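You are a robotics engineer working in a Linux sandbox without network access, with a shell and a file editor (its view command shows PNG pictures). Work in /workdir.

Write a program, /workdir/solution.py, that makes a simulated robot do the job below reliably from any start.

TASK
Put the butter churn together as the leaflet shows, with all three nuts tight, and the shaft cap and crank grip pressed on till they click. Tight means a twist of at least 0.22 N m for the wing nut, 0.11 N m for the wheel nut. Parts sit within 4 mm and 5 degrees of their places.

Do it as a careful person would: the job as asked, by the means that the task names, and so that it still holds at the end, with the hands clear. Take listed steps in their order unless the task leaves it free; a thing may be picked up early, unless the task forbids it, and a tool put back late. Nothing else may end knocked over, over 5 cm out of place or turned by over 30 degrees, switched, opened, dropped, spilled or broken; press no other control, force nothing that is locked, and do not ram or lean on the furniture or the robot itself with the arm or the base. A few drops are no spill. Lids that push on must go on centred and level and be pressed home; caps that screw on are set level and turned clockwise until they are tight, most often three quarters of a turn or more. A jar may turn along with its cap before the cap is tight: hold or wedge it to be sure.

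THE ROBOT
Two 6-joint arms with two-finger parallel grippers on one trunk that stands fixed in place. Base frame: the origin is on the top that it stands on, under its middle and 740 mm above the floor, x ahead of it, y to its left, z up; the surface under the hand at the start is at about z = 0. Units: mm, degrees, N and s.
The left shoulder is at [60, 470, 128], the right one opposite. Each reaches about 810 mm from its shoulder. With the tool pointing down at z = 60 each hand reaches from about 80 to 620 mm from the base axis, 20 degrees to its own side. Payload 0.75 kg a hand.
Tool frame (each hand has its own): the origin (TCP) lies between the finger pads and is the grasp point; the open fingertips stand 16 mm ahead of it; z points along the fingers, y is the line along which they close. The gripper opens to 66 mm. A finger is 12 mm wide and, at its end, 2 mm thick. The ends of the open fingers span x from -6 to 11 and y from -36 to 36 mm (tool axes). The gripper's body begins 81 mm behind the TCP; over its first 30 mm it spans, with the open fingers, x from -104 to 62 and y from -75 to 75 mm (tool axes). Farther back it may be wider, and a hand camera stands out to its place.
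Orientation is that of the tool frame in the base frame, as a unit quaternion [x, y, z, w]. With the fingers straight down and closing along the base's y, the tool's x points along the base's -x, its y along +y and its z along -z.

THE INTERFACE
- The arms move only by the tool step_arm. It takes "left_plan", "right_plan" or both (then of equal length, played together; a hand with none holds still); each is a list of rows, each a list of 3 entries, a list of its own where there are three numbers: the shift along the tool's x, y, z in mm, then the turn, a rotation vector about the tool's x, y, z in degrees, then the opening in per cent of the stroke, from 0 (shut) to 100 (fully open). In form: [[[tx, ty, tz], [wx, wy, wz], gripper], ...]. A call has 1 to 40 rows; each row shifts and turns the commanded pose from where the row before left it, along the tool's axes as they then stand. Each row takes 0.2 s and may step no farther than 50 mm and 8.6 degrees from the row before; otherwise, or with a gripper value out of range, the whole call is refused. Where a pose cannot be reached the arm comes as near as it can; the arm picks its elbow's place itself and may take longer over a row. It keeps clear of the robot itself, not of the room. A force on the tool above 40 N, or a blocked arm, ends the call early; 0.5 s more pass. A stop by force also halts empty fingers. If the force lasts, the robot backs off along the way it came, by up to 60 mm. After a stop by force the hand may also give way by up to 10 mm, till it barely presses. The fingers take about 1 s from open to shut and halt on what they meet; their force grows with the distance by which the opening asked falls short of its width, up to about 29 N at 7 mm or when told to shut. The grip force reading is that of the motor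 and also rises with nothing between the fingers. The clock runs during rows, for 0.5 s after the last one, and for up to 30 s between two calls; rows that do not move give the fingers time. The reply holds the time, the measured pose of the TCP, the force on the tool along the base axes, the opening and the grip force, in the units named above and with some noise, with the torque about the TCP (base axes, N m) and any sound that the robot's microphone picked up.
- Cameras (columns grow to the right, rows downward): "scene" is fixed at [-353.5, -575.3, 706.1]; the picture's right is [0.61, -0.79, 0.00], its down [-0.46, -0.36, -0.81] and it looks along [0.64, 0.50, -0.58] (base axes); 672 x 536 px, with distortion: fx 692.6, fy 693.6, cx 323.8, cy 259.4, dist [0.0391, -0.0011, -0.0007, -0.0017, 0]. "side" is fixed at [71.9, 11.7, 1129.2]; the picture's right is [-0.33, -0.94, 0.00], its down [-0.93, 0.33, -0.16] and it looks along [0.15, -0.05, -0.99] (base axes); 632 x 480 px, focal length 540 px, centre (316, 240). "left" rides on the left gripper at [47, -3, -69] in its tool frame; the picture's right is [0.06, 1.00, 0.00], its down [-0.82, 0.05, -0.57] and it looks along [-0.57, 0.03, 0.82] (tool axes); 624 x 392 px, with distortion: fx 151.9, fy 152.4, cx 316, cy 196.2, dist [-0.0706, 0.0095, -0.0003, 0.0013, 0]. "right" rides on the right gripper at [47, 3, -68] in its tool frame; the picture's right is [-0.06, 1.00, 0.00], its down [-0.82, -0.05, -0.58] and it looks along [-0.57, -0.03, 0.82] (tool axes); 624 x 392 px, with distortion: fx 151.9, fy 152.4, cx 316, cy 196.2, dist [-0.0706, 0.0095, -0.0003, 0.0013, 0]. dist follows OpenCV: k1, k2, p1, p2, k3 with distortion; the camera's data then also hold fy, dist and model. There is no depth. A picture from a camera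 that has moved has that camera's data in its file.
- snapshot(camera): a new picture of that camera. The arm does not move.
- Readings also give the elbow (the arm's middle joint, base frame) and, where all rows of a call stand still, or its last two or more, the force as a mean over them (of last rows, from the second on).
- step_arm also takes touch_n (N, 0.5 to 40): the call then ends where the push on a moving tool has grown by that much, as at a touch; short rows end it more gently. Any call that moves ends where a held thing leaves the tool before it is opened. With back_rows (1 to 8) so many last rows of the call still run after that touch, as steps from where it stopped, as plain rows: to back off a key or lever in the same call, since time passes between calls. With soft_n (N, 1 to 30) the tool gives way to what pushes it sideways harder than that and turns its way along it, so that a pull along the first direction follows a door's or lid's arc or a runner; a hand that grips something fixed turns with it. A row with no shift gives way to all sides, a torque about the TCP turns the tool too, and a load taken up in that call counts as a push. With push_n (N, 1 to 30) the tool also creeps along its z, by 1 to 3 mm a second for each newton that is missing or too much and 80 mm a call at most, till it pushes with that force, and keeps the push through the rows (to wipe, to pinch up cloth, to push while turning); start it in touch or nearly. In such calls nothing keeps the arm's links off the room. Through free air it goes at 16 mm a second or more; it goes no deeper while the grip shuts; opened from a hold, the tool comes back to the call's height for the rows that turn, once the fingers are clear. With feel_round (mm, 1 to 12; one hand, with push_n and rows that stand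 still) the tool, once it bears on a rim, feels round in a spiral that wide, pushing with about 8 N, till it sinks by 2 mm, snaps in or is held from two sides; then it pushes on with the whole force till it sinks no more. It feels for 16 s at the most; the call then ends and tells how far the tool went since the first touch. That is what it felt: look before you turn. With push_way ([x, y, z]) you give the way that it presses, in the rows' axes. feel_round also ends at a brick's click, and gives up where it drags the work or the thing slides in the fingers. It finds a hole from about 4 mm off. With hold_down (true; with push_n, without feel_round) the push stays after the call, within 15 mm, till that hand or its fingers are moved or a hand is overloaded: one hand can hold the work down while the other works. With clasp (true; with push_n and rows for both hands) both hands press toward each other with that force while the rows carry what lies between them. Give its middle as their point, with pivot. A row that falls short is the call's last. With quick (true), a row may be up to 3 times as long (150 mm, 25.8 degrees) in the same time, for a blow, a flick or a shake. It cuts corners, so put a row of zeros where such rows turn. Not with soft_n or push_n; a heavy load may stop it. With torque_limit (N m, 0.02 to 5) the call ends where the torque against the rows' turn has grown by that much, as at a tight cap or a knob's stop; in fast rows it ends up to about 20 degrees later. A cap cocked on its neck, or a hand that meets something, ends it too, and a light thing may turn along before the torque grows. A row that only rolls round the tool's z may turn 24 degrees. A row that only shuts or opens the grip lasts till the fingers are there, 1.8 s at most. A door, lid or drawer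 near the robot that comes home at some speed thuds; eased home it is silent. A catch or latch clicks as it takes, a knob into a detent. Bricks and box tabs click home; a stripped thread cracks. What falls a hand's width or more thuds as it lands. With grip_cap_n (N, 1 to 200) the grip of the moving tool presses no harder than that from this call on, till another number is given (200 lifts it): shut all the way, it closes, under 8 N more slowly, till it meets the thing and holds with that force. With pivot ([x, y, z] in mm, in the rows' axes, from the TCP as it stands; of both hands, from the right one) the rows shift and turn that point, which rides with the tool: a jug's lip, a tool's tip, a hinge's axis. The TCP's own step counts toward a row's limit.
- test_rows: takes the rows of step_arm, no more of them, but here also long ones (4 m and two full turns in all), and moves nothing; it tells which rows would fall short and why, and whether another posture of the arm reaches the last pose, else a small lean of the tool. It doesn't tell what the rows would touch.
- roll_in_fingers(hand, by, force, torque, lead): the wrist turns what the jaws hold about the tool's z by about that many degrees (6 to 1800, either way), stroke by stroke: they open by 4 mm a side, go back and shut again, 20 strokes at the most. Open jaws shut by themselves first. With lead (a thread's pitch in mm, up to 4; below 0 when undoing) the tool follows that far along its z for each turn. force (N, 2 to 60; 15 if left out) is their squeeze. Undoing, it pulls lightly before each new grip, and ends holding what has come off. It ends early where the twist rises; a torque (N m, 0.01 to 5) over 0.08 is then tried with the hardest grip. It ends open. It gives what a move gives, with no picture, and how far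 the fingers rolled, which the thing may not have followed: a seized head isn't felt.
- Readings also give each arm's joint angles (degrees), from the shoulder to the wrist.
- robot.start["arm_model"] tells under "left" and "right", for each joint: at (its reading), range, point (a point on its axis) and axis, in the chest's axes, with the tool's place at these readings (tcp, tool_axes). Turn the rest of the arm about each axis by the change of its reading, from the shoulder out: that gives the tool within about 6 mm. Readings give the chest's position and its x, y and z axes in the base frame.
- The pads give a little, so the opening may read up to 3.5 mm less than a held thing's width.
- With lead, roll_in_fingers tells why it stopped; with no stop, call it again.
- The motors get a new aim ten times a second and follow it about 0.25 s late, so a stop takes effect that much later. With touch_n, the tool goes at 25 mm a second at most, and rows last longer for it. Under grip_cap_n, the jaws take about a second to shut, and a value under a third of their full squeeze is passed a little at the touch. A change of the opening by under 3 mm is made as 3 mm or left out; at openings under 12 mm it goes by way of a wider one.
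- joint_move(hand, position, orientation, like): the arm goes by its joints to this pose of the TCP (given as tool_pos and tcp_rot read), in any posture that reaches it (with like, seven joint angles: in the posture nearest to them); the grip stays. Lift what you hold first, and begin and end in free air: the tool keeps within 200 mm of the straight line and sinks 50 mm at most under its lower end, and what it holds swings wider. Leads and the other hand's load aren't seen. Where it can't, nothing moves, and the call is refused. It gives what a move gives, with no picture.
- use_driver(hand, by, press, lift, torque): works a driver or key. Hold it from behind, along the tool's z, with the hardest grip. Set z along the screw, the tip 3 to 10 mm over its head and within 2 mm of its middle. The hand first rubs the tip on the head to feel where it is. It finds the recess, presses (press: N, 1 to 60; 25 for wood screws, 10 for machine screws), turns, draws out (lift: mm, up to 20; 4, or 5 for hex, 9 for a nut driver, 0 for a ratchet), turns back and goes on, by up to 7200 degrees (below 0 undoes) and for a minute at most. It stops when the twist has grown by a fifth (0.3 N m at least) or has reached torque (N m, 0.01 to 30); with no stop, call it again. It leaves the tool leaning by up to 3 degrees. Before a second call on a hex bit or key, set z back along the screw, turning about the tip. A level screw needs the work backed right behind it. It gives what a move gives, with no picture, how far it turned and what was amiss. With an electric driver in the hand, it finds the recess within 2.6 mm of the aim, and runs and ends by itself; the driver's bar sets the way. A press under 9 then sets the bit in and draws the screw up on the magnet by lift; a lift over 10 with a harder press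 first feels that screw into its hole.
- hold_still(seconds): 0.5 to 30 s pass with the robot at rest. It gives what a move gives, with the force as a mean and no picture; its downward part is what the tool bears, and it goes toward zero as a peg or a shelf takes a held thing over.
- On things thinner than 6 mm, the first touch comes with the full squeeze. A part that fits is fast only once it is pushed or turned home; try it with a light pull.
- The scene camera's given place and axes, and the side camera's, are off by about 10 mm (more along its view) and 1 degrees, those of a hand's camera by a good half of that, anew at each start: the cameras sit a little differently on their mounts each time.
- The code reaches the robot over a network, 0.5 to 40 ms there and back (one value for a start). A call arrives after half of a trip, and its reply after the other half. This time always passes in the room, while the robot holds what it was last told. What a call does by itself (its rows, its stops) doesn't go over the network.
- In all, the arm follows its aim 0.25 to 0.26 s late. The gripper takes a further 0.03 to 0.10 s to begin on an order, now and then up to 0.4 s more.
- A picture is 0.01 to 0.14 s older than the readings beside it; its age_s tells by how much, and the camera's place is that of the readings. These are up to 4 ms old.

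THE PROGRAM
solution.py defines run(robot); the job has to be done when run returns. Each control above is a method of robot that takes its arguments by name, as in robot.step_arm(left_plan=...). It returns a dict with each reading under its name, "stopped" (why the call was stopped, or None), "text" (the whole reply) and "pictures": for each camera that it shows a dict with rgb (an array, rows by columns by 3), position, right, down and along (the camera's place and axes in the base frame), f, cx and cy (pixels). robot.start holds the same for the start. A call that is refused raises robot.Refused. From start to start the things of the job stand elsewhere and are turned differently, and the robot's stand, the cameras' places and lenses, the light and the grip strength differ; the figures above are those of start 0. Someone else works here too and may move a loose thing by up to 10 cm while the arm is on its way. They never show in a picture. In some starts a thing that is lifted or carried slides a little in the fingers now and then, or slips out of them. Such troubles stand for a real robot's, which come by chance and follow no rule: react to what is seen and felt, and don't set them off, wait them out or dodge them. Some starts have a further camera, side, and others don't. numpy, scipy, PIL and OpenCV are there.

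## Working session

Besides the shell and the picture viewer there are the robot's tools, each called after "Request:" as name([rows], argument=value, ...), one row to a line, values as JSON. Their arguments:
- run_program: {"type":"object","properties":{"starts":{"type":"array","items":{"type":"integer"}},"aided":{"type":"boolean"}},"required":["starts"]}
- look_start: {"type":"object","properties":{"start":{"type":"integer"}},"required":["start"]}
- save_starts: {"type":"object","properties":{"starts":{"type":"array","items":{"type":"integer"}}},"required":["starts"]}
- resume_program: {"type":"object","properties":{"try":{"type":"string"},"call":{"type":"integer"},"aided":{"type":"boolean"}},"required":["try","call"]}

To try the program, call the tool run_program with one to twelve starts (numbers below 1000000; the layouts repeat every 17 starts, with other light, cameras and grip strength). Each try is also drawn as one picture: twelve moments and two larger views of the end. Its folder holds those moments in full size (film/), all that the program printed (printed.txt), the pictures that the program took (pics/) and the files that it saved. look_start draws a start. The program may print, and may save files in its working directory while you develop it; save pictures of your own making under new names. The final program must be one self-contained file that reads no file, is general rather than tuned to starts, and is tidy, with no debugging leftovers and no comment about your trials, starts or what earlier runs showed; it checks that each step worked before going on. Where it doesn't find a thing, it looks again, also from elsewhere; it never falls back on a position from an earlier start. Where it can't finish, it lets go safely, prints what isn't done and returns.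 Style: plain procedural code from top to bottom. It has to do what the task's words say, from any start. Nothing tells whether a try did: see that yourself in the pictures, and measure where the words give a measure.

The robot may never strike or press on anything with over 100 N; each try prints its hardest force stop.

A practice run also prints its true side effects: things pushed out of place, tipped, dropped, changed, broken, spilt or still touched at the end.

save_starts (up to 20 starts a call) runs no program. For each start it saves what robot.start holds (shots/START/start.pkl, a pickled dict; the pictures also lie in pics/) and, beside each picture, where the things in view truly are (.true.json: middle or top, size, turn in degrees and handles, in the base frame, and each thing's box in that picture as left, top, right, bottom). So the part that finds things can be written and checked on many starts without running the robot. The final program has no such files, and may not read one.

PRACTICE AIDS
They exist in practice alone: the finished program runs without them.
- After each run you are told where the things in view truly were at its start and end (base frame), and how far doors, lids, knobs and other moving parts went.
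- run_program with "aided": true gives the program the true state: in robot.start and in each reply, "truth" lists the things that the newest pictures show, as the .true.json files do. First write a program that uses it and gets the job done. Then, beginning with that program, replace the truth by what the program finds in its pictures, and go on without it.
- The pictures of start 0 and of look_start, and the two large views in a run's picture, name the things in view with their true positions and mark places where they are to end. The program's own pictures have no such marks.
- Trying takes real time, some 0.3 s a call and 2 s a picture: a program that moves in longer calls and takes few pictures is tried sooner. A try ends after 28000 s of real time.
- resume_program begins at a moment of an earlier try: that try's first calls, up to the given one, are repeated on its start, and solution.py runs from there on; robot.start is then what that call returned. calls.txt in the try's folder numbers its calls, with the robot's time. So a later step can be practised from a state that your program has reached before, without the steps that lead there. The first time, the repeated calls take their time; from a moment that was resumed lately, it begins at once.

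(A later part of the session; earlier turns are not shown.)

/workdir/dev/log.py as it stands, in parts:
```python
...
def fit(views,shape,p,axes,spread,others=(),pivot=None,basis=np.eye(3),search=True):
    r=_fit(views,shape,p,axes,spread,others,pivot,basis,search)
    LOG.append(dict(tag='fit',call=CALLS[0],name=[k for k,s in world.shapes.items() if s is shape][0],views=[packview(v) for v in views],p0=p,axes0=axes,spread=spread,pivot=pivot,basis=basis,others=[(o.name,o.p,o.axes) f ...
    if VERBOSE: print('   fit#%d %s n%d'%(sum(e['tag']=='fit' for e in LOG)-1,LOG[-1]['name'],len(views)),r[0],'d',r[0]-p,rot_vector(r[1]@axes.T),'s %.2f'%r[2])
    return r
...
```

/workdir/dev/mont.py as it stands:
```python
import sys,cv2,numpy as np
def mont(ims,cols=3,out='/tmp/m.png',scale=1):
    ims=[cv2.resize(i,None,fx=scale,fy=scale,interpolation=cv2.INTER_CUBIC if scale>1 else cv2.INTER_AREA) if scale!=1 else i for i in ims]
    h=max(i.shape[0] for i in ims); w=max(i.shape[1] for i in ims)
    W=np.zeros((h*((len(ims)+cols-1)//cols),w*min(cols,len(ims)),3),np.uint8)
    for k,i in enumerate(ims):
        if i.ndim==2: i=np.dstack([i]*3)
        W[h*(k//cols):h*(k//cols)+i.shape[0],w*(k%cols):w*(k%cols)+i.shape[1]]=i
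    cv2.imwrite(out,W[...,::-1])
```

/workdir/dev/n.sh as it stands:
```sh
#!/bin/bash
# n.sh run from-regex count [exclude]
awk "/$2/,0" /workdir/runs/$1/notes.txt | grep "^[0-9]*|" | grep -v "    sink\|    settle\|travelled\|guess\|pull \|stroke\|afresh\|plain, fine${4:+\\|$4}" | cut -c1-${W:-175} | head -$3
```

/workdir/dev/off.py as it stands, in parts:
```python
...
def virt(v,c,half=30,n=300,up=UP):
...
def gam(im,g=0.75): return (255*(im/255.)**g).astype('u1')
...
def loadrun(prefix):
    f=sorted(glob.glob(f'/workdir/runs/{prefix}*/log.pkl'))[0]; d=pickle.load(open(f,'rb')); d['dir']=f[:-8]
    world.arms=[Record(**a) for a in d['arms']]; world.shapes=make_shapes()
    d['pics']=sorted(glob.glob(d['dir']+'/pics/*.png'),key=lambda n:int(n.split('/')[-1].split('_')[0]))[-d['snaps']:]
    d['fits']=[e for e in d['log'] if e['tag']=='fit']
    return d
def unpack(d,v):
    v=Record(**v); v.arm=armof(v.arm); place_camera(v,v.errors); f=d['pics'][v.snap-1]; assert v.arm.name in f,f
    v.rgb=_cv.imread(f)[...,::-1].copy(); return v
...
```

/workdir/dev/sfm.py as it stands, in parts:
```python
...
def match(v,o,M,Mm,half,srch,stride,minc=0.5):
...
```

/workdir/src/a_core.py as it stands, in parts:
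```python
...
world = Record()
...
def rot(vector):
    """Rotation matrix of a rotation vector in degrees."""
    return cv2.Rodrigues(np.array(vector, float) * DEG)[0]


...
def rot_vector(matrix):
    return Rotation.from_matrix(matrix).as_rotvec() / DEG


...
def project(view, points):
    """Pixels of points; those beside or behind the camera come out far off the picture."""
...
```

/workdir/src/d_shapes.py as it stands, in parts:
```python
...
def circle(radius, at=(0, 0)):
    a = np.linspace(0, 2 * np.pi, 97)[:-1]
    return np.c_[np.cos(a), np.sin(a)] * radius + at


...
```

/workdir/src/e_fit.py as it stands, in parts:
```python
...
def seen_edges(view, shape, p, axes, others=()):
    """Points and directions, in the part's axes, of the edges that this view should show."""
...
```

View /tmp/m.png

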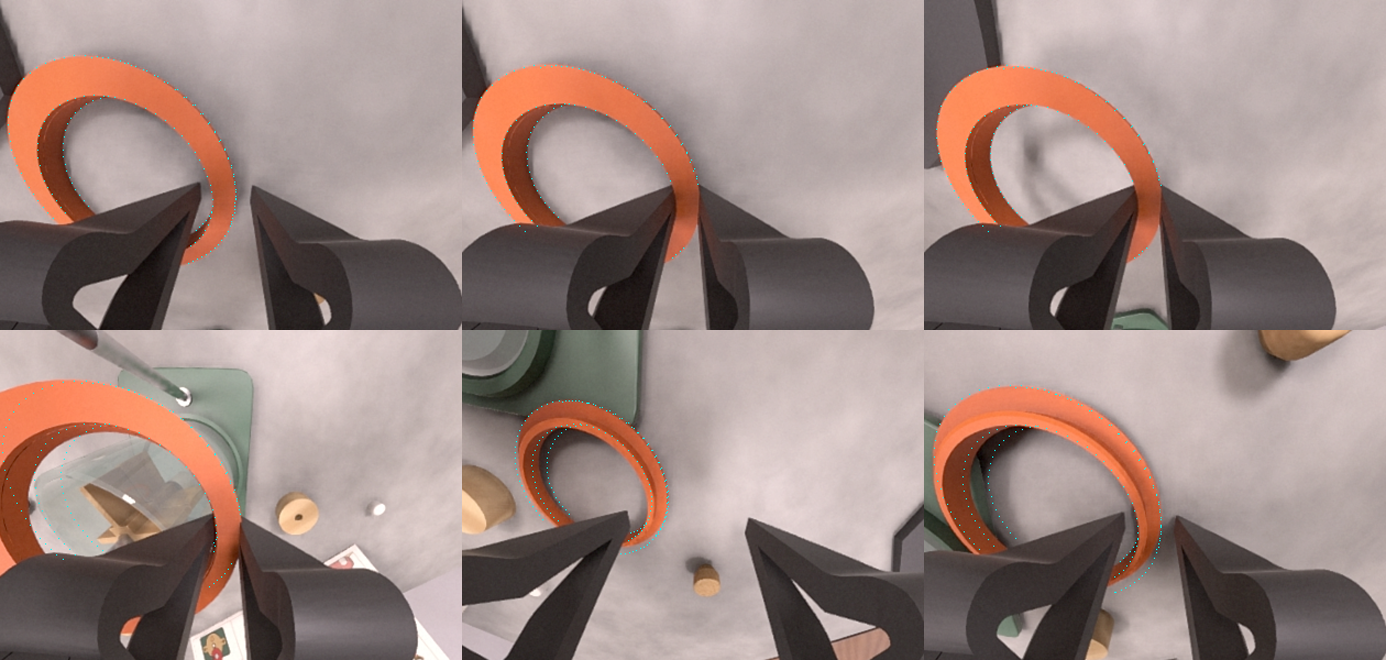

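```bash
cd /workdir; python3 - <<'P'
exec(open('/workdir/dev/off.py').read())
d=loadrun('044_start45'); ims=[]
ks=[k for k,e in enumerate(d['fits']) if e['name']=='seal' and e['views'][-1]['snap']==112]
for k in ks:
    e=d['fits'][k]; print(k,e['spread'],e['out'][2])
e=d['fits'][ks[0]]; v=unpack(d,e['views'][-1]); S=world.shapes['seal']
print('in hand',(e['p0']-v.p)@v.axes,(e['pivot']-v.p)@v.axes, v.opening)
res=[]
for rx in (-18,-9,0,9,18):
  for ry in (-18,-9,0,9,18):
    T=rot(v.axes@[rx,ry,0]); p,A,s=fit([v],S,e['pivot']+T@(e['p0']-e['pivot']),T@e['axes0'],[4,2,4,5,5,5],(),e['pivot'],v.axes)
    pin=p+A@e['axes0'].T@(e['pivot']-e['p0'])
    res.append((s,rx,ry,(pin-e['pivot'])@v.axes,rot_vector(v.axes.T@A@e['axes0'].T@v.axes),p,A))
for r in sorted(res,key=lambda r:-r[0])[:5]: print('%.2f'%r[0],r[1:5])
p,A=max(res,key=lambda r:r[0])[5:]
im=gam(v.rgb).copy()
P,W=seen_edges(v,S,p,A)
for u in project(v,P@A.T+p): cv2.circle(im,(int(u[0]+.5),int(u[1]+.5)),0,(0,255,255))
mont([im],1,scale=1.8)
P
grep -h -B3 "has slid in" runs/044_start*/notes.txt runs/04[0-3]_start*/notes.txt | grep "in place\|hold \|near, far" | cut -c1-170; sed -n '412,418p' runs/044_start45/calls.txt
```

```text
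178 [1.5 1.5 1.  1.  2.  3. ] 0.49222616270569935
179 [3.  1.5 3.2 3.  6.  6. ] 0.5248441866144286
180 [3.  1.5 3.2 3.  6.  6. ] 0.5312497369447571
181 [3.  1.5 3.2 3.  6.  6. ] 0.5088351675398424
182 [3.  1.5 3.2 3.  6.  6. ] 0.5158203824001198
183 [3.  1.5 3.2 3.  6.  6. ] 0.3551642733714762
184 [ 3.   1.5  3.2  3.  22.   6. ] 0.5312497369447571
in hand [  1.06 -47.53  17.3 ] [ 3.5 -0.   7. ] 11.6
0.90 (9, -18, array([ 1.54,  0.78, -3.79]), array([ 12.4 , -12.39,   1.6 ]))
0.89 (18, 0, array([ 2.46,  0.77, -3.5 ]), array([ 12.6 , -12.07,   0.42]))
0.89 (9, 0, array([ 2.2 ,  0.8 , -3.67]), array([ 12.49, -12.13,   0.75]))
0.89 (18, -18, array([ 1.87,  0.75, -3.6 ]), array([ 12.53, -12.32,   1.18]))
0.89 (9, -9, array([ 1.84,  0.76, -3.68]), array([ 12.47, -12.26,   1.2 ]))
199|69 in place cap 0.49 28 <rel(372,95) z30.0 y97.0 t0>
199|69   near, far 15.11 16.28
199|69 hold cap [-0.22 -0.36  0.05] [-0.06  0.38  0.  ] 0.38
202|71 in place cap 0.12 23 <rel(331,107) z28.0 y37.0 t7>
202|71   near, far 4.94 8.94
202|71 hold cap [-1.54 -0.23  0.22] [  0.37 -13.9   -0.  ] 0.2
544|150 in place wing nut 0.32 121 <at(539,-238) z0.0 y-147.0 t90; rel(70,0) z160.0 y87.0 t0>
544|150   near, far 61.55 86.63
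544|150 hold wing nut [ 1.05 -0.66 -0.18] [  2.36   4.47 -13.03] 0.52
181|78 in place wing nut 0.19 140 <at(272,-287) z0.0 y47.0 t90; rel(195,77) z30.0 y-64.0 t89>
181|78   near, far 108.77 111.44
181|78 hold wing nut [-0.37 -1.15  0.92] [-0.07  0.52  4.19] 0.61
381|124 hold lid [-1.1   1.43 -0.15] [-1.54 -3.58 -1.9 ] 0.54
178|72 hold cork [0.08 0.06 0.08] [-0.04 -0.08 -0.  ] 0.57
207|83 hold cap [-0.35 -0.53 -0.01] [0.02 0.01 0.  ] 0.31
210|85 hold cap [ 0.12 -0.37  0.02] [ 0.02  0.33 -0.  ] 0.2
213|87 hold cap [ 0.06 -0.08 -0.02] [-0.25 -0.08 -0.  ] 0.28
223|97 hold cork [-0.17 -0.03  0.1 ] [0.22 0.32 0.  ] 0.6
412 661.2 s step_arm
413 661.2 s snapshot
414 666.1 s step_arm
415 669.0 s step_arm
416 672.1 s step_arm
417 672.1 s snapshot
418 675.7 s step_arm
```

View /tmp/m.png

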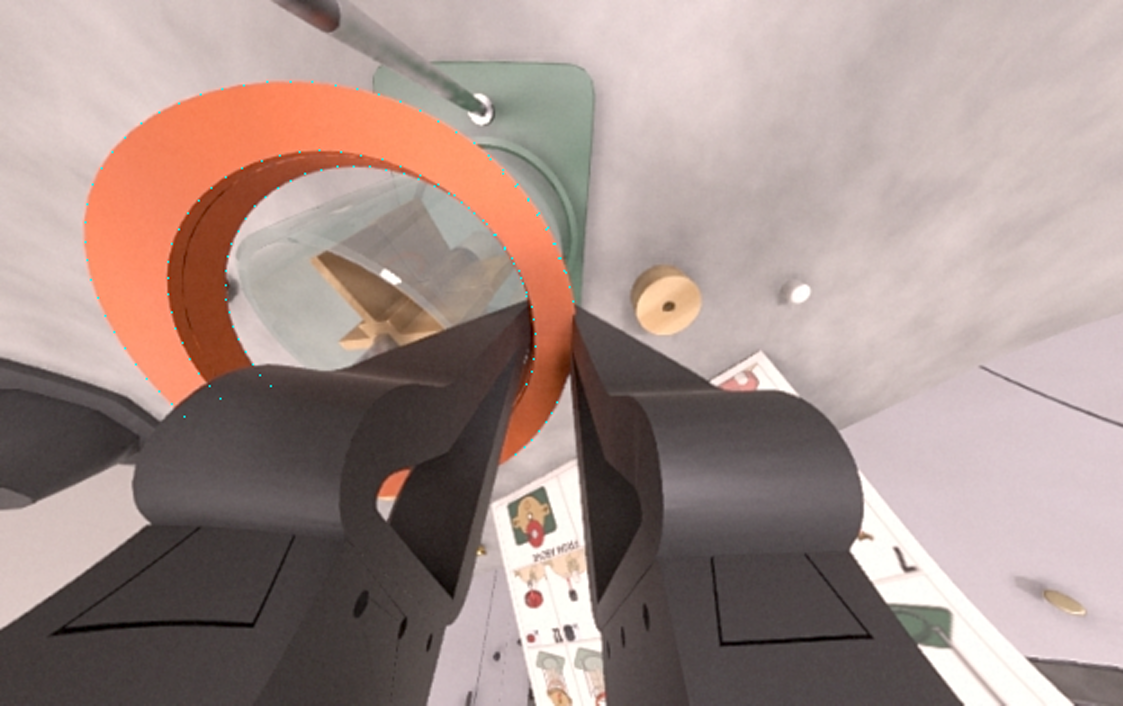

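```bash
cd /workdir; python3 - <<'P'
import glob,re
for f in sorted(glob.glob('/workdir/runs/044_start*/notes.txt')):
    L=open(f).read().split('\n'); ref=None
    for i,l in enumerate(L):
        m=re.match(r'(\d+)\|(\d+)\s+near, far ([\d.]+) ([\d.]+)',l)
        h=re.match(r'\d+\|\d+ hold ([a-z ]+) \[(.*)\] \[(.*)\] ([\d.-]+)',l)
        if m:
            n,fa=float(m[3]),float(m[4]); h2=re.match(r'\d+\|\d+ hold ([a-z ]+) \[(.*)\] \[(.*)\] ([\d.-]+)',L[i+1])
            s=float(h2[4])
            if fa>1.15*n or s<0.8*ref:
                print(f[-12:-10],m[1],h2[1],'ref s %.2f now %.2f near %.0f far %.0f'%(ref,s,n,fa),'|',re.sub(' +',' ',h2[2]),'|',re.sub(' +',' ',h2[3]),'|',L[i-1].split('in place')[1][len(h2[1])+1:][:75])
        elif h: ref=float(h[4])
P
W=170 dev/n.sh 044_start47 "===== 5" 24 "closely\|shaft \["
```

```text
44 204 shaft ref s 0.60 now 0.67 near 78 far 115 | -5.97 0.79 7.05 | -0.35 -4.74 0.09 |  0.41 90 <rel(-124,133) z29.0 y-88.0 t0>
45 417 seal ref s 0.93 now 0.49 near 71 far 75 |  3.67 0.85 -1.07 | 0.76 0.98 3.19 |  0.02 119 <rel(-2,1) z121.0 y142.0 t17>
46 1292 wheel ref s 0.57 now 0.53 near 109 far 134 | -0.27 0.01 0.13 |  0.04 0.41 -6.36 |  0.24 196 <rel(-518,374) z26.0 y153.0 t0>
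47 256 paddle ref s 0.83 now 0.15 near 12 far 20 | -8.79 -0.04 5.24 |  0.37 -15.84 -0.54 |  0.09 129 <rel(-1,1) z47.0 y-9.0 t0; rel(33,-2) z112.0 y-89.0 t85>
48 196 cap ref s 0.23 now 0.31 near 11 far 13 |  0.44 -0.05 1.04 | -0.24 6.7 -0.02 |  0.43 23 <rel(273,75) z25.0 y-23.0 t1>
48 202 cap ref s 0.38 now 0.20 near 5 far 9 | -1.54 -0.23 0.22 |  0.37 -13.9 -0.  |  0.12 23 <rel(331,107) z28.0 y37.0 t7>
48 1214 cap ref s 0.54 now 0.37 near 13 far 16 |  0.15 -0.4 -0.99 | -0.36 -4.04 -0.03 |  0.40 30 <rel(84,-112) z26.0 y17.0 t1>
48 1348 wheel ref s 0.66 now 0.69 near 125 far 159 |  0.15 0.04 -0.52 | -0.03 -0.12 -7.1  |  0.15 151 <rel(-363,198) z28.0 y147.0 t0>
49 544 wing nut ref s 0.67 now 0.52 near 62 far 87 |  1.05 -0.66 -0.18 |  2.36 4.47 -13.03 |  0.32 121 <at(539,-238) z0.0 y-147.0 t90; rel(70,0) z160.0 y87.0 t0>
51 290 shaft ref s 0.58 now 0.67 near 90 far 106 | -2.69 -0.11 -0.77 | -0.04 -1.8 3.92 |  0.17 117 <rel(-10,154) z30.0 y-91.0 t0>
51 293 shaft ref s 0.67 now 0.46 near 72 far 24 | -0.35 0.31 -0.04 | -0.06 -0.14 -2.51 |  0.40 115 <rel(2,-1) z49.0 y-97.0 t1>
52 311 shaft ref s 0.56 now 0.56 near 72 far 94 | -5.69 -0.64 5.03 | -0.06 -4.53 -1.02 |  0.24 75 <rel(-149,75) z30.0 y-91.0 t1>
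53 318 shaft ref s 0.59 now 0.41 near 76 far 75 |  0.82 -0.89 0.29 |  0.31 0.01 -0.74 |  0.17 154 <rel(-3,2) z48.0 y-60.0 t1>
53 506 seal ref s 0.89 now 0.86 near 85 far 128 | -0.19 -0.39 -5.51 |  6.18 -12.1 2.76 |  0.02 138 <rel(4,0) z121.0 y95.0 t14>
54 378 paddle ref s 0.75 now 0.56 near 84 far 84 |  0.01 -0.27 -0.27 |  0.14 -0.12 -0.46 |  0.47 145 <rel(4,1) z179.0 y163.0 t1; rel(1,1) z47.0 y72.0 t0>
236|70 ===== 5 the paddle clock 419 cpu 43
240|72 examine paddle 2 [440.58 535.65   0.  ] [0. 0. 1.] 35.57 0.76 <rel(1,0) z47.0 y-14.0 t0; at(441,535) z0.0 y35.0 t0>
243|73 hover paddle left 0 0.81
248|74 at grasp [ 0.22 -0.92 -0.6 ] 0.80
249|74 shut 4.8 6
250|75 hold paddle [0.46 0.56 0.1 ] [ 0.12 -0.01 -0.66] 0.83
252|76 in place paddle 0.86 129 <rel(1,0) z47.0 y-14.0 t0; rel(-482,30) z25.0 y36.0 t1>
256|77 in place paddle 0.09 129 <rel(-1,1) z47.0 y-9.0 t0; rel(33,-2) z112.0 y-89.0 t85>
256|77   near, far 12.05 20.22
256|77 hold paddle [-8.79 -0.04  5.24] [  0.37 -15.84  -0.54] 0.15
261|78 in place paddle 0.37 33 <rel(-3,2) z44.0 y-12.0 t3; rel(16,-0) z114.0 y-100.0 t70>
261|78   near, far 29.42 28.22
261|78 hold paddle [ 0.25  1.   -0.19] [-0.04  0.87  1.99] 0.21
263|78 gauge [ 0.58 -0.73  0.  ] miss [ 0.1   0.07 -1.06] <rel(-3,2) z44.0 y-12.0 t3; rel(16,-0) z114.0 y-100.0 t70>
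266|78 entered [ 0.73 -1.79 -7.2 ] [  4.8 -12.2   2.3]
271|78   twist 1 57.77 [-3.4  9.2 -3.6]
272|78   twist 1 57.86 [-3.2  9.  -2.6]
273|78   twist 1 57.83 [-4.3 10.5 -2.2]
275|78   twist -1 57.31 [ 1.5 -4.4  3.8]
277|78   twist -1 54.07 [ 5.4 -9.5  7.4]
280|78   twist -1 49.09 [ 4.6 -9.4  7.6]
282|78   twist -1 46.91 [ 6.2 -8.2  7.4]
285|78 STOPPED left stopped in row 2 (left hand): the held thing left the tool; the commanded pose is now the measured one [252.15  58.45 160.29] [-0.2 -0.2 -0.6]
285|78 SLIP paddle 0.0 [252.15  58.45 160.29] base [262.94  86.33   0.  ] <rel(-3,2) z44.0 y-12.0 t3; rel(16,-0) z114.0 y-100.0 t70>
```

```bash
cd /workdir; W=170 dev/n.sh 044_start48 "===== 17" 58 "closely\|shaft \[\|churn lid\| pin \|| wheel\|in place\|near, far"
```

```text
1542|338 ===== 17 the grip clock 2770 cpu 111
1546|340 examine grip 2 [179.55 260.46   0.  ] [0. 0. 1.] 180.0 0.93 <at(179,262) z0.0 y-19.0 t0>
1549|341 hover grip left 0 0.89
1556|342 at grasp [-0.29  0.41  0.46] 0.91
1557|342 shut 19.2 20.6
1558|343 hold grip [0.35 0.04 0.01] [0.14 0.03 0.  ] 0.81
1569|345 gauge [0.23 0.77 0.  ] miss [ 0.04  0.35 -0.25] <rel(-26,-64) z186.0 y41.0 t0>
1571|345 entered [-0.12  0.7  -5.72] [ 7.8 -8.7  3.1]
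1575|345 down [ 1.02 -0.49  0.13] [ 7.  -6.2  7.9]
1585|345 press [-0.72 -0.14  1.83] [ 1.1 -0.9  3.1] 1
1586|345 press [-1.41 -0.54  1.55] [ 5.7 -5.2  7.9] 1
1587|345 press [-0.91 -1.04  1.04] [ 6.6 -6.8 12.3] 1
1588|345 press [-0.91 -0.85  0.85] [ 3.5 -2.1 13.5] 1
1589|345 press [-0.91 -0.75  0.75] [ 3.8 -3.3 15.3] 1
1590|345 press [-0.61 -0.55  0.35] [ 4.1 -2.6 17.6] 1
1598|348 seated? grip home [-0.26 -1.09  0.22] 0.66 high [-0.83 -1.03  2.61] 0.77 tilt 0.6 <rel(-26,-64) z165.0 y42.0 t0>
1598|348 TROUBLE the grip does not sit in its place
1609|351 press [-0.9  -0.34 -0.33] [ 2.  -1.8  2.5] 1
1610|351 press [-1.3  -0.34 -0.32] [ 3.6 -4.3  5.7] 1
1611|351 press [-1.   -0.54 -0.83] [ 0.9 -0.6  5.8] 1
1612|351 press [-1.1  -0.74 -1.33] [ 3.5 -2.6 10.1] 1
1613|351 press [-0.99 -1.25 -1.72] [ 6.2 -7.4 17.9] 1
1614|351 press [-0.89 -0.95 -1.82] [ 4. -3. 17.] 1
1615|351 press [-0.69 -1.05 -2.31] [ 5.8 -5.3 22.3] 1
1616|351 press [-0.59 -1.15 -2.51] [ 5.2 -4.1 24.3] 1
1617|351 press [-0.39 -1.05 -2.6 ] [ 3.5 -2.8 27.4] 1
1626|354 seated? grip home [-0.26 -1.29  1.03] 0.70 high [-0.95 -1.2   2.59] 0.74 tilt 0.5 <rel(-26,-64) z165.0 y42.0 t0>
1626|354 TROUBLE the grip does not sit in its place
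1638|357 press [-0.69  0.05 -0.73] [ 2.8 -2.8  3. ] 1
1639|357 press [-0.89 -0.26 -1.32] [ 3.2 -2.4  4.9] 1
1640|357 press [-1.39 -0.16 -1.51] [0.3 0.1 5. ] 1
1641|357 press [-1.29 -0.26 -1.52] [-0.3 -0.1  7.4] 1
1642|357 press [-1.29 -0.96 -2.01] [ 5.1 -5.2 15.9] 1
1643|357 press [-1.18 -0.96 -2.2 ] [ 0.2  2.1 13.5] 1
1644|357 press [-1.28 -1.16 -2.4 ] [ 2.6 -1.9 19.9] 1
1645|357 press [-1.28 -1.46 -2.49] [ 9.1 -7.1 28.9] 1
1646|357 press [-1.18 -1.37 -2.49] [ 5.7 -4.2 27.5] 1
1655|360 seated? grip home [-0.75 -1.09  0.64] 0.74 high [-0.69 -1.01  3.26] 0.82 tilt 0.5 <rel(-26,-64) z165.0 y43.0 t0>
1655|360 TROUBLE the grip does not sit in its place
1665|365 examine grip 2 [365.08 108.92 166.26] [-0.01  0.    1.  ] -0.0 0.79 <rel(-26,-64) z165.0 y43.0 t0>
1668|366 hover grip left 0 0.64
1675|367 at grasp [-0.11 -0.45 -0.62] 0.72
1676|367 shut 19.2 20.6
1677|368 hold grip [0.24 0.53 0.02] [-0.15  0.   -0.  ] 0.7
1679|369 TROUBLE the grip has to be put on anew
1681|370 put back grip [380. 260.   0.]
1689|371 set down [ 3.82 -2.06  0.77] [ 2.6  0.2 17.1]
1693|372 rests [380.74 259.58   0.  ] 0.72 <at(380,261) z0.0 y43.0 t0>
1700|375 wheel -32.93 0.48 <rel(-1,-51) z151.0 y-33.0 t0>
1704|377 examine grip 2 [380.68 259.26   0.  ] [0. 0. 1.] 0.0 0.92 <at(380,261) z0.0 y43.0 t0>
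1707|378 hover grip left 0 0.84
1713|379 at grasp [ 0.47 -0.35  0.62] 0.85
1714|379 shut 19.2 20.6
1715|380 hold grip [0.28 1.39 0.02] [-0.41  0.05 -0.  ] 0.73
1727|382 gauge [ 0.11 -0.17  0.  ] miss [-0.28  0.83  0.29] <rel(-27,-65) z186.0 y59.0 t1>
1729|382 entered [-0.34  0.07 -5.61] [ 8.7 -8.9  2.9]
1733|382 down [ 0.49 -1.3   0.65] [ 5.2 -6.2  6.4]
1744|382 press [ 0.02 -0.36  1.23] [ 7.2 -8.2  7.8] 1
```

```bash
cd /workdir; for f in runs/04[0-4]_start*/notes.txt; do awk -v f=$f '/===== /{step=$4" "$5} /press \[/{n++; last=$0} /HEARD.*(snap|click)/{h=1} /press \[/{ if(h==1){print substr(f,6,11), step, "CLICK n="n, substr($0,index($0,"press")); h=0; n=0} } /seated\?/{ if(n>0 && step!~/cork/) print substr(f,6,11), step, "none n="n, substr(last,index(last,"press")); if(h==1) print substr(f,6,11),step,"click outside press"; h=0; n=0}' $f; done | cut -c1-130; grep -h HEARD runs/044_start*/notes.txt | sed 's/^[0-9|]* //' | sed 's/[0-9.]* s/N s/g' | sort | uniq -c | sort -rn | head
```

```text
044_start46 the cap CLICK n=4 press [-0.47  1.79 -0.44] [ 4.7 -3.8 13.9] 1
044_start46 the grip none n=6 press [-0.26  0.98 -1.12] [-0.8  1.9 14.3] 1
044_start46 the grip none n=9 press [ 0.95  0.7  -3.19] [-2.8  3.2 22.2] 1
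044_start46 the grip none n=9 press [-0.55 -0.52 -2.94] [10.  -8.7 32.7] 1
044_start46 the grip none n=6 press [-1.12 -0.01  0.05] [ 9.  -7.  21.6] 1
044_start46 the grip none n=9 press [-0.6   1.06 -2.88] [ 8.2 -6.3 31.7] 1
044_start46 the grip none n=9 press [ 0.13  2.55 -0.76] [ 2.3 -1.  28.6] 1
044_start46 the grip click outside press
044_start48 the cap CLICK n=5 press [-2.24  0.3  -1.21] [ 4.9 -3.9 15.1] 1
044_start48 the grip none n=6 press [-0.61 -0.55  0.35] [ 4.1 -2.6 17.6] 1
044_start48 the grip none n=9 press [-0.39 -1.05 -2.6 ] [ 3.5 -2.8 27.4] 1
044_start48 the grip none n=9 press [-1.18 -1.37 -2.49] [ 5.7 -4.2 27.5] 1
044_start48 the grip none n=6 press [ 0.02 -0.08 -0.17] [ 4.2 -3.6 18.3] 1
044_start48 the grip none n=9 press [-0.87  0.39 -2.53] [ 7.4 -7.  30.5] 1
044_start48 the grip none n=9 press [-1.57 -1.39 -3.49] [ 8.9 -8.8 32.4] 1
044_start48 the grip none n=6 press [-1.12  0.45 -0.58] [ 1.4 -1.2 16.4] 1
044_start48 the grip none n=9 press [-1.85 -0.24 -2.83] [ 3.5 -2.4 26.4] 1
044_start48 the grip none n=9 press [-0.88 -0.28 -3.63] [ 2.9 -1.5 26.4] 1
044_start50 the cap CLICK n=3 press [ 0.89 -1.09 -0.33] [1.2 2.4 7.1] 1
044_start50 the grip none n=6 press [-1.09  1.5  -1.49] [ 6.   7.8 21. ] 1
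044_start50 the grip none n=9 press [-1.53  1.56 -1.19] [-2.5 -2.7 21.9] 1
044_start50 the grip none n=9 press [-1.73  1.53 -1.24] [ 6.8  8.5 33.5] 1
044_start50 the grip none n=6 press [-0.58  0.77 -1.45] [ 5.6  7.  19.8] 1
044_start50 the grip none n=9 press [-1.6   1.64 -1.11] [-0.8  0.5 26.1] 1
044_start50 the grip click outside press
044_start55 the cap CLICK n=3 press [-1.24  0.35 -0.13] [ 3.3 -2.8 10.4] 1
044_start55 the grip CLICK n=6 press [-1.7  -1.47 -2.05] [ 1.7 -3.6 14.4] 2
      7 HEARD heard:N snap
```

```bash
cd /workdir; for s in 46 50; do n=$(grep -n HEARD runs/044_start$s/notes.txt | tail -1 | cut -d: -f1); sed -n "$((n-9)),$((n+4))p" runs/044_start$s/notes.txt | cut -c1-170; echo; done; grep -h "grip" runs/044_start55/notes.txt | tail -4 | cut -c1-170; python3 - <<'P'
exec(open('/workdir/dev/off.py').read())
d=loadrun('044_start48'); ims=[]
for k,e in enumerate(d['fits']):
    if e['name']=='grip' and e['call'] in (1598,) : kk=k
e=d['fits'][kk]
for vv in e['views']:
    v=unpack(d,vv); im,_=virt(v,e['out'][0]+[0,0,10],45,420); ims.append(gam(im))
mont(ims,3)
P
```

```text
1803|393 press [-1.67  2.35  1.9 ] [-3.2  4.1 -0.4] 1
1804|393 press [-1.67  2.45  1.71] [-5.   5.7 -0.8] 1
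1805|393 press [-1.07  2.75  1.23] [-1.9  3.4  5.8] 1
1806|393 press [-0.67  2.16  0.23] [ 3.2 -3.6 14. ] 1
1807|393 press [-0.47  2.05 -0.07] [ 4.8 -3.3 16.5] 1
1808|393 press [-0.47  2.25 -0.26] [ 0.6  1.3 16.4] 1
1809|393 press [-0.07  2.25 -0.47] [ 8.1 -6.6 27.2] 1
1810|393 press [ 0.13  2.25 -0.67] [ 9.6 -6.5 30.6] 1
1811|393 press [ 0.13  2.55 -0.76] [ 2.3 -1.  28.6] 1
1812|393 HEARD heard: snap
1820|396 churn lid 3 [0.2  0.28 0.  ] 0.01 0.59
1820|396 seated? grip home [-0.25  3.13  0.86] 0.72 high [-0.41  3.11  1.86] 0.74 tilt 0.4 <rel(-28,-60) z164.0 y-17.0 t0>
1820|396 [cp s18 call 1820 clock 3281 real 2186]

1666|366 press [-0.9  -0.67  1.26] [-1.8 -1.8  1. ] 1
1667|366 press [0.1  0.03 0.62] [5.7 5.9 9.9] 1
1668|366 press [0.   0.03 0.42] [ 4.6  5.1 11.7] 1
1669|366 press [-0.8  -0.16  0.07] [-1.7 -0.4  8. ] 1
1670|366 press [-0.8   0.64 -0.42] [ 1.9  0.8 14. ] 1
1671|366 press [-0.8   0.74 -0.63] [ 2.6  3.6 18.1] 1
1672|366 press [-1.    0.94 -0.73] [ 5.9  7.2 23.7] 1
1673|366 press [-1.5   1.44 -1.02] [ 1.1  1.1 24.5] 1
1674|366 press [-1.6   1.64 -1.11] [-0.8  0.5 26.1] 1
1675|366 HEARD heard: snap
1683|369 churn lid 3 [-0.86  0.94  0.  ] -0.27 0.64
1683|369 seated? grip home [-0.85  0.47  0.62] 0.82 high [-1.18  0.57  0.93] 0.81 tilt 0.5 <rel(-27,45) z164.0 y-168.0 t0>
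1683|369 [cp s18 call 1683 clock 3108 real 2037]

1213|262 hold grip [-0.08  0.91  0.01] [0.25 0.01 0.  ] 0.67
1215|263 in place grip 0.93 49 <rel(-217,227) z28.0 y31.0 t1>
1218|264 in place grip 0.67 49 <rel(30,51) z186.0 y-9.0 t1>
1253|267 seated? grip home [-1.68  0.82  1.18] 0.80 high [-1.86  0.69  1.59] 0.81 tilt 0.2 <rel(29,50) z164.0 y-9.0 t0>
```

View /tmp/m.png

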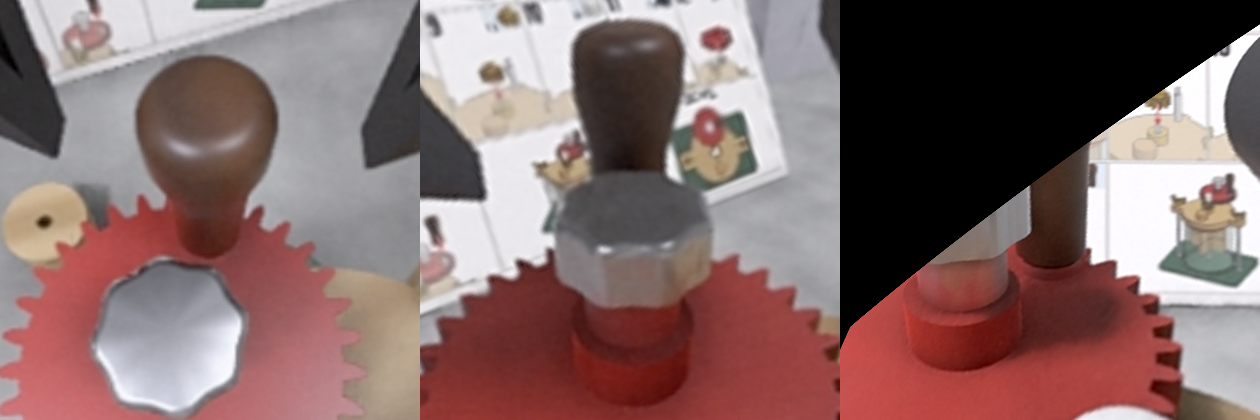

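```bash
cd /workdir; grep -H "SLIP" runs/0[34]*/notes.txt | sed 's/runs\///; s/\/notes.txt//; s/base \[[^]]*\]//' | cut -c1-150; W=170 dev/n.sh 044_start46 "===== 15" 40 "closely\|shaft \[\|churn lid\| pin \|near, far\|stayed\|hover\|pinion" | head -32; W=170 dev/n.sh 044_start49 "===== 7" 14 "closely\|shaft \[\|churn lid\| pin \|near, far\|stayed\|hover"
```

```text
040_start35:204|74 SLIP jar 0.0 clock: 405.7
040_start38:211|72 SLIP shaft 0.0 clock: 412.2
040_start42:218|73 SLIP wing nut 0.0 clock: 403.8
040_start43:688|230 SLIP wing nut 0.0 clock: 1269.5
044_start45:483|132 SLIP seal 2.1 [389.   279.83  45.39]  <at(365,238) z-2.0 y-153.0 t174>
044_start45:561|151 SLIP seal 2.7 [363.72 146.96 147.72]  <rel(0,-3) z132.0 y-155.0 t176>
044_start45:669|187 SLIP seal 2.9 [146.67 236.34  47.04]  <at(114,198) z0.0 y-175.0 t179>
044_start45:709|202 SLIP seal 2.1 [291.17  89.46 158.16]  <rel(-208,-91) z29.0 y176.0 t177>
044_start46:1251|269 SLIP wheel 0.0 [ 386.75 -514.47   54.95]  <at(388,-517) z0.0 y151.0 t0>
044_start46:1324|292 SLIP wheel 0.0 [238.11 -55.4  116.22]  <rel(-77,204) z20.0 y-132.0 t1>
044_start47:285|78 SLIP paddle 0.0 [252.15  58.45 160.29]  <rel(-3,2) z44.0 y-12.0 t3; rel(16,-0) z114.0 y-100.0 t70>
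044_start49:403|115 SLIP lid 0.0 [ 276.19 -196.97  146.48]  <rel(-44,278) z21.0 y-3.0 t1>
044_start51:980|295 SLIP wing nut 0.0 [436.07 257.27  31.81]  <at(441,257) z-6.0 y-123.0 t91; at(178,-346) z0.0 y129.0 t90>
1231|264 ===== 15 the wheel clock 2198 cpu 97
1237|266 examine wheel 2 [ 385.61 -514.08    0.  ] [0. 0. 1.] 151.91 0.48 <at(388,-519) z0.0 y152.0 t0>
1237|266 shift wheel right 0 0 [ 385.61 -514.08    0.  ] -> [240. -60.   0.] [0. 0. 1.]
1248|268 at grasp [0.52 0.11 0.51] 0.53
1249|268 shut 19.6 22
1250|269 hold wheel [-0.07  1.64  0.  ] [0.03 0.08 0.98] 0.57
1251|269 STOPPED right stopped in row 8 (right hand): the held thing left the tool; the commanded pose is now the measured one [ 386.75 -514.47   54.95] [1.2 0.5 0.5]
1251|269 SLIP wheel 0.0 [ 386.75 -514.47   54.95] base [354.48 127.44   0.  ] <at(388,-517) z0.0 y151.0 t0>
1251|269 TROUBLE the wheel has slipped out of the fingers
1277|280 examine wheel 2 [ 383.84 -512.01    0.  ] [0. 0. 1.] 145.4 0.47 <at(386,-517) z0.0 y145.0 t0>
1277|280 shift wheel right 0 0 [ 383.84 -512.01    0.  ] -> [240. -60.   0.] [0. 0. 1.]
1288|282 at grasp [-0.16 -0.36  0.73] 0.53
1289|282 shut 19.6 22
1290|283 hold wheel [0.2  1.69 0.04] [-0.03  0.09 -0.84] 0.57
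1292|284 in place wheel 0.24 196 <rel(-518,374) z26.0 y153.0 t0>
1292|284 hold wheel [-0.27  0.01  0.13] [ 0.04  0.41 -6.36] 0.53
1295|285 in place wheel 0.11 183 <rel(-77,206) z26.0 y-132.0 t0>
1295|285 hold wheel [0.22 0.03 1.74] [-0.26 -0.08 -0.25] 0.54
1301|285 set down [ 1.1  -0.65  0.33] [-0.4 -0.8 14.5]
1305|286 rests [242.75 -60.18   0.  ] 0.51 <at(247,-65) z0.0 y-132.0 t0>
1309|288 examine wheel 2 [242.92 -60.1    0.  ] [0. 0. 1.] -132.05 0.46 <at(247,-65) z0.0 y-132.0 t0>
1319|290 at grasp [-0.4  -0.53  0.89] 0.60
1320|290 shut 19.9 22
1321|291 hold wheel [0.69 0.33 0.07] [ 0.25  0.01 -0.62] 0.62
1323|292 in place wheel 0.91 163 <rel(-77,204) z20.0 y-132.0 t1>
1324|292 STOPPED left stopped in row 6 (left hand): the held thing left the tool; the commanded pose is now the measured one [238.11 -55.4  116.22] [-3.5 10.4 -1.5]
1324|292 SLIP wheel 0.0 [238.11 -55.4  116.22] base [354.72 127.01   0.  ] <rel(-77,204) z20.0 y-132.0 t1>
1324|292 TROUBLE the wheel has slipped out of the fingers
1349|303 examine wheel 2 [236.96 -54.98   0.  ] [0. 0. 1.] -121.68 0.39 <at(241,-59) z0.0 y-122.0 t0>
1361|305 at grasp [-1.37  0.35 -0.05] 0.62
1362|305 shut 19.9 22
1363|306 hold wheel [0.   0.28 0.03] [ 0.15  0.03 -0.24] 0.63
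382|109 ===== 7 the lid clock 710 cpu 51
387|111 examine lid 2 [ 329.61 -168.56    0.  ] [0. 0. 1.] -3.81 0.81 <at(331,-162) z0.0 y-3.0 t0>
398|113 at grasp [ 0.78 -1.57  0.42] 0.79
399|113 shut 22.4 24
400|114 hold lid [ 0.3   0.06 -0.36] [-0.03 -0.07  0.02] 0.79
402|115 in place lid 0.89 159 <rel(-44,278) z21.0 y-3.0 t1>
403|115 STOPPED right stopped in row 5 (right hand): the held thing left the tool; the commanded pose is now the measured one [ 276.19 -196.97  146.48] [-1.3 -1.3 -1. ]
403|115 SLIP lid 0.0 [ 276.19 -196.97  146.48] base [223.26  94.05   0.  ] <rel(-44,278) z21.0 y-3.0 t1>
403|115 TROUBLE the lid has slipped out of the fingers
412|118 churn base 3 [0.44 0.32 0.  ] -0.74 0.49
429|126 examine lid 2 [ 299.82 -186.14    0.  ] [0. 0. 1.] -6.45 0.85 <at(302,-180) z0.0 y-6.0 t0>
440|128 at grasp [-0.49 -1.61  0.17] 0.80
441|128 shut 22.4 24
442|129 hold lid [-0.03  0.03 -0.4 ] [ 0.04 -0.05  0.07] 0.81
```

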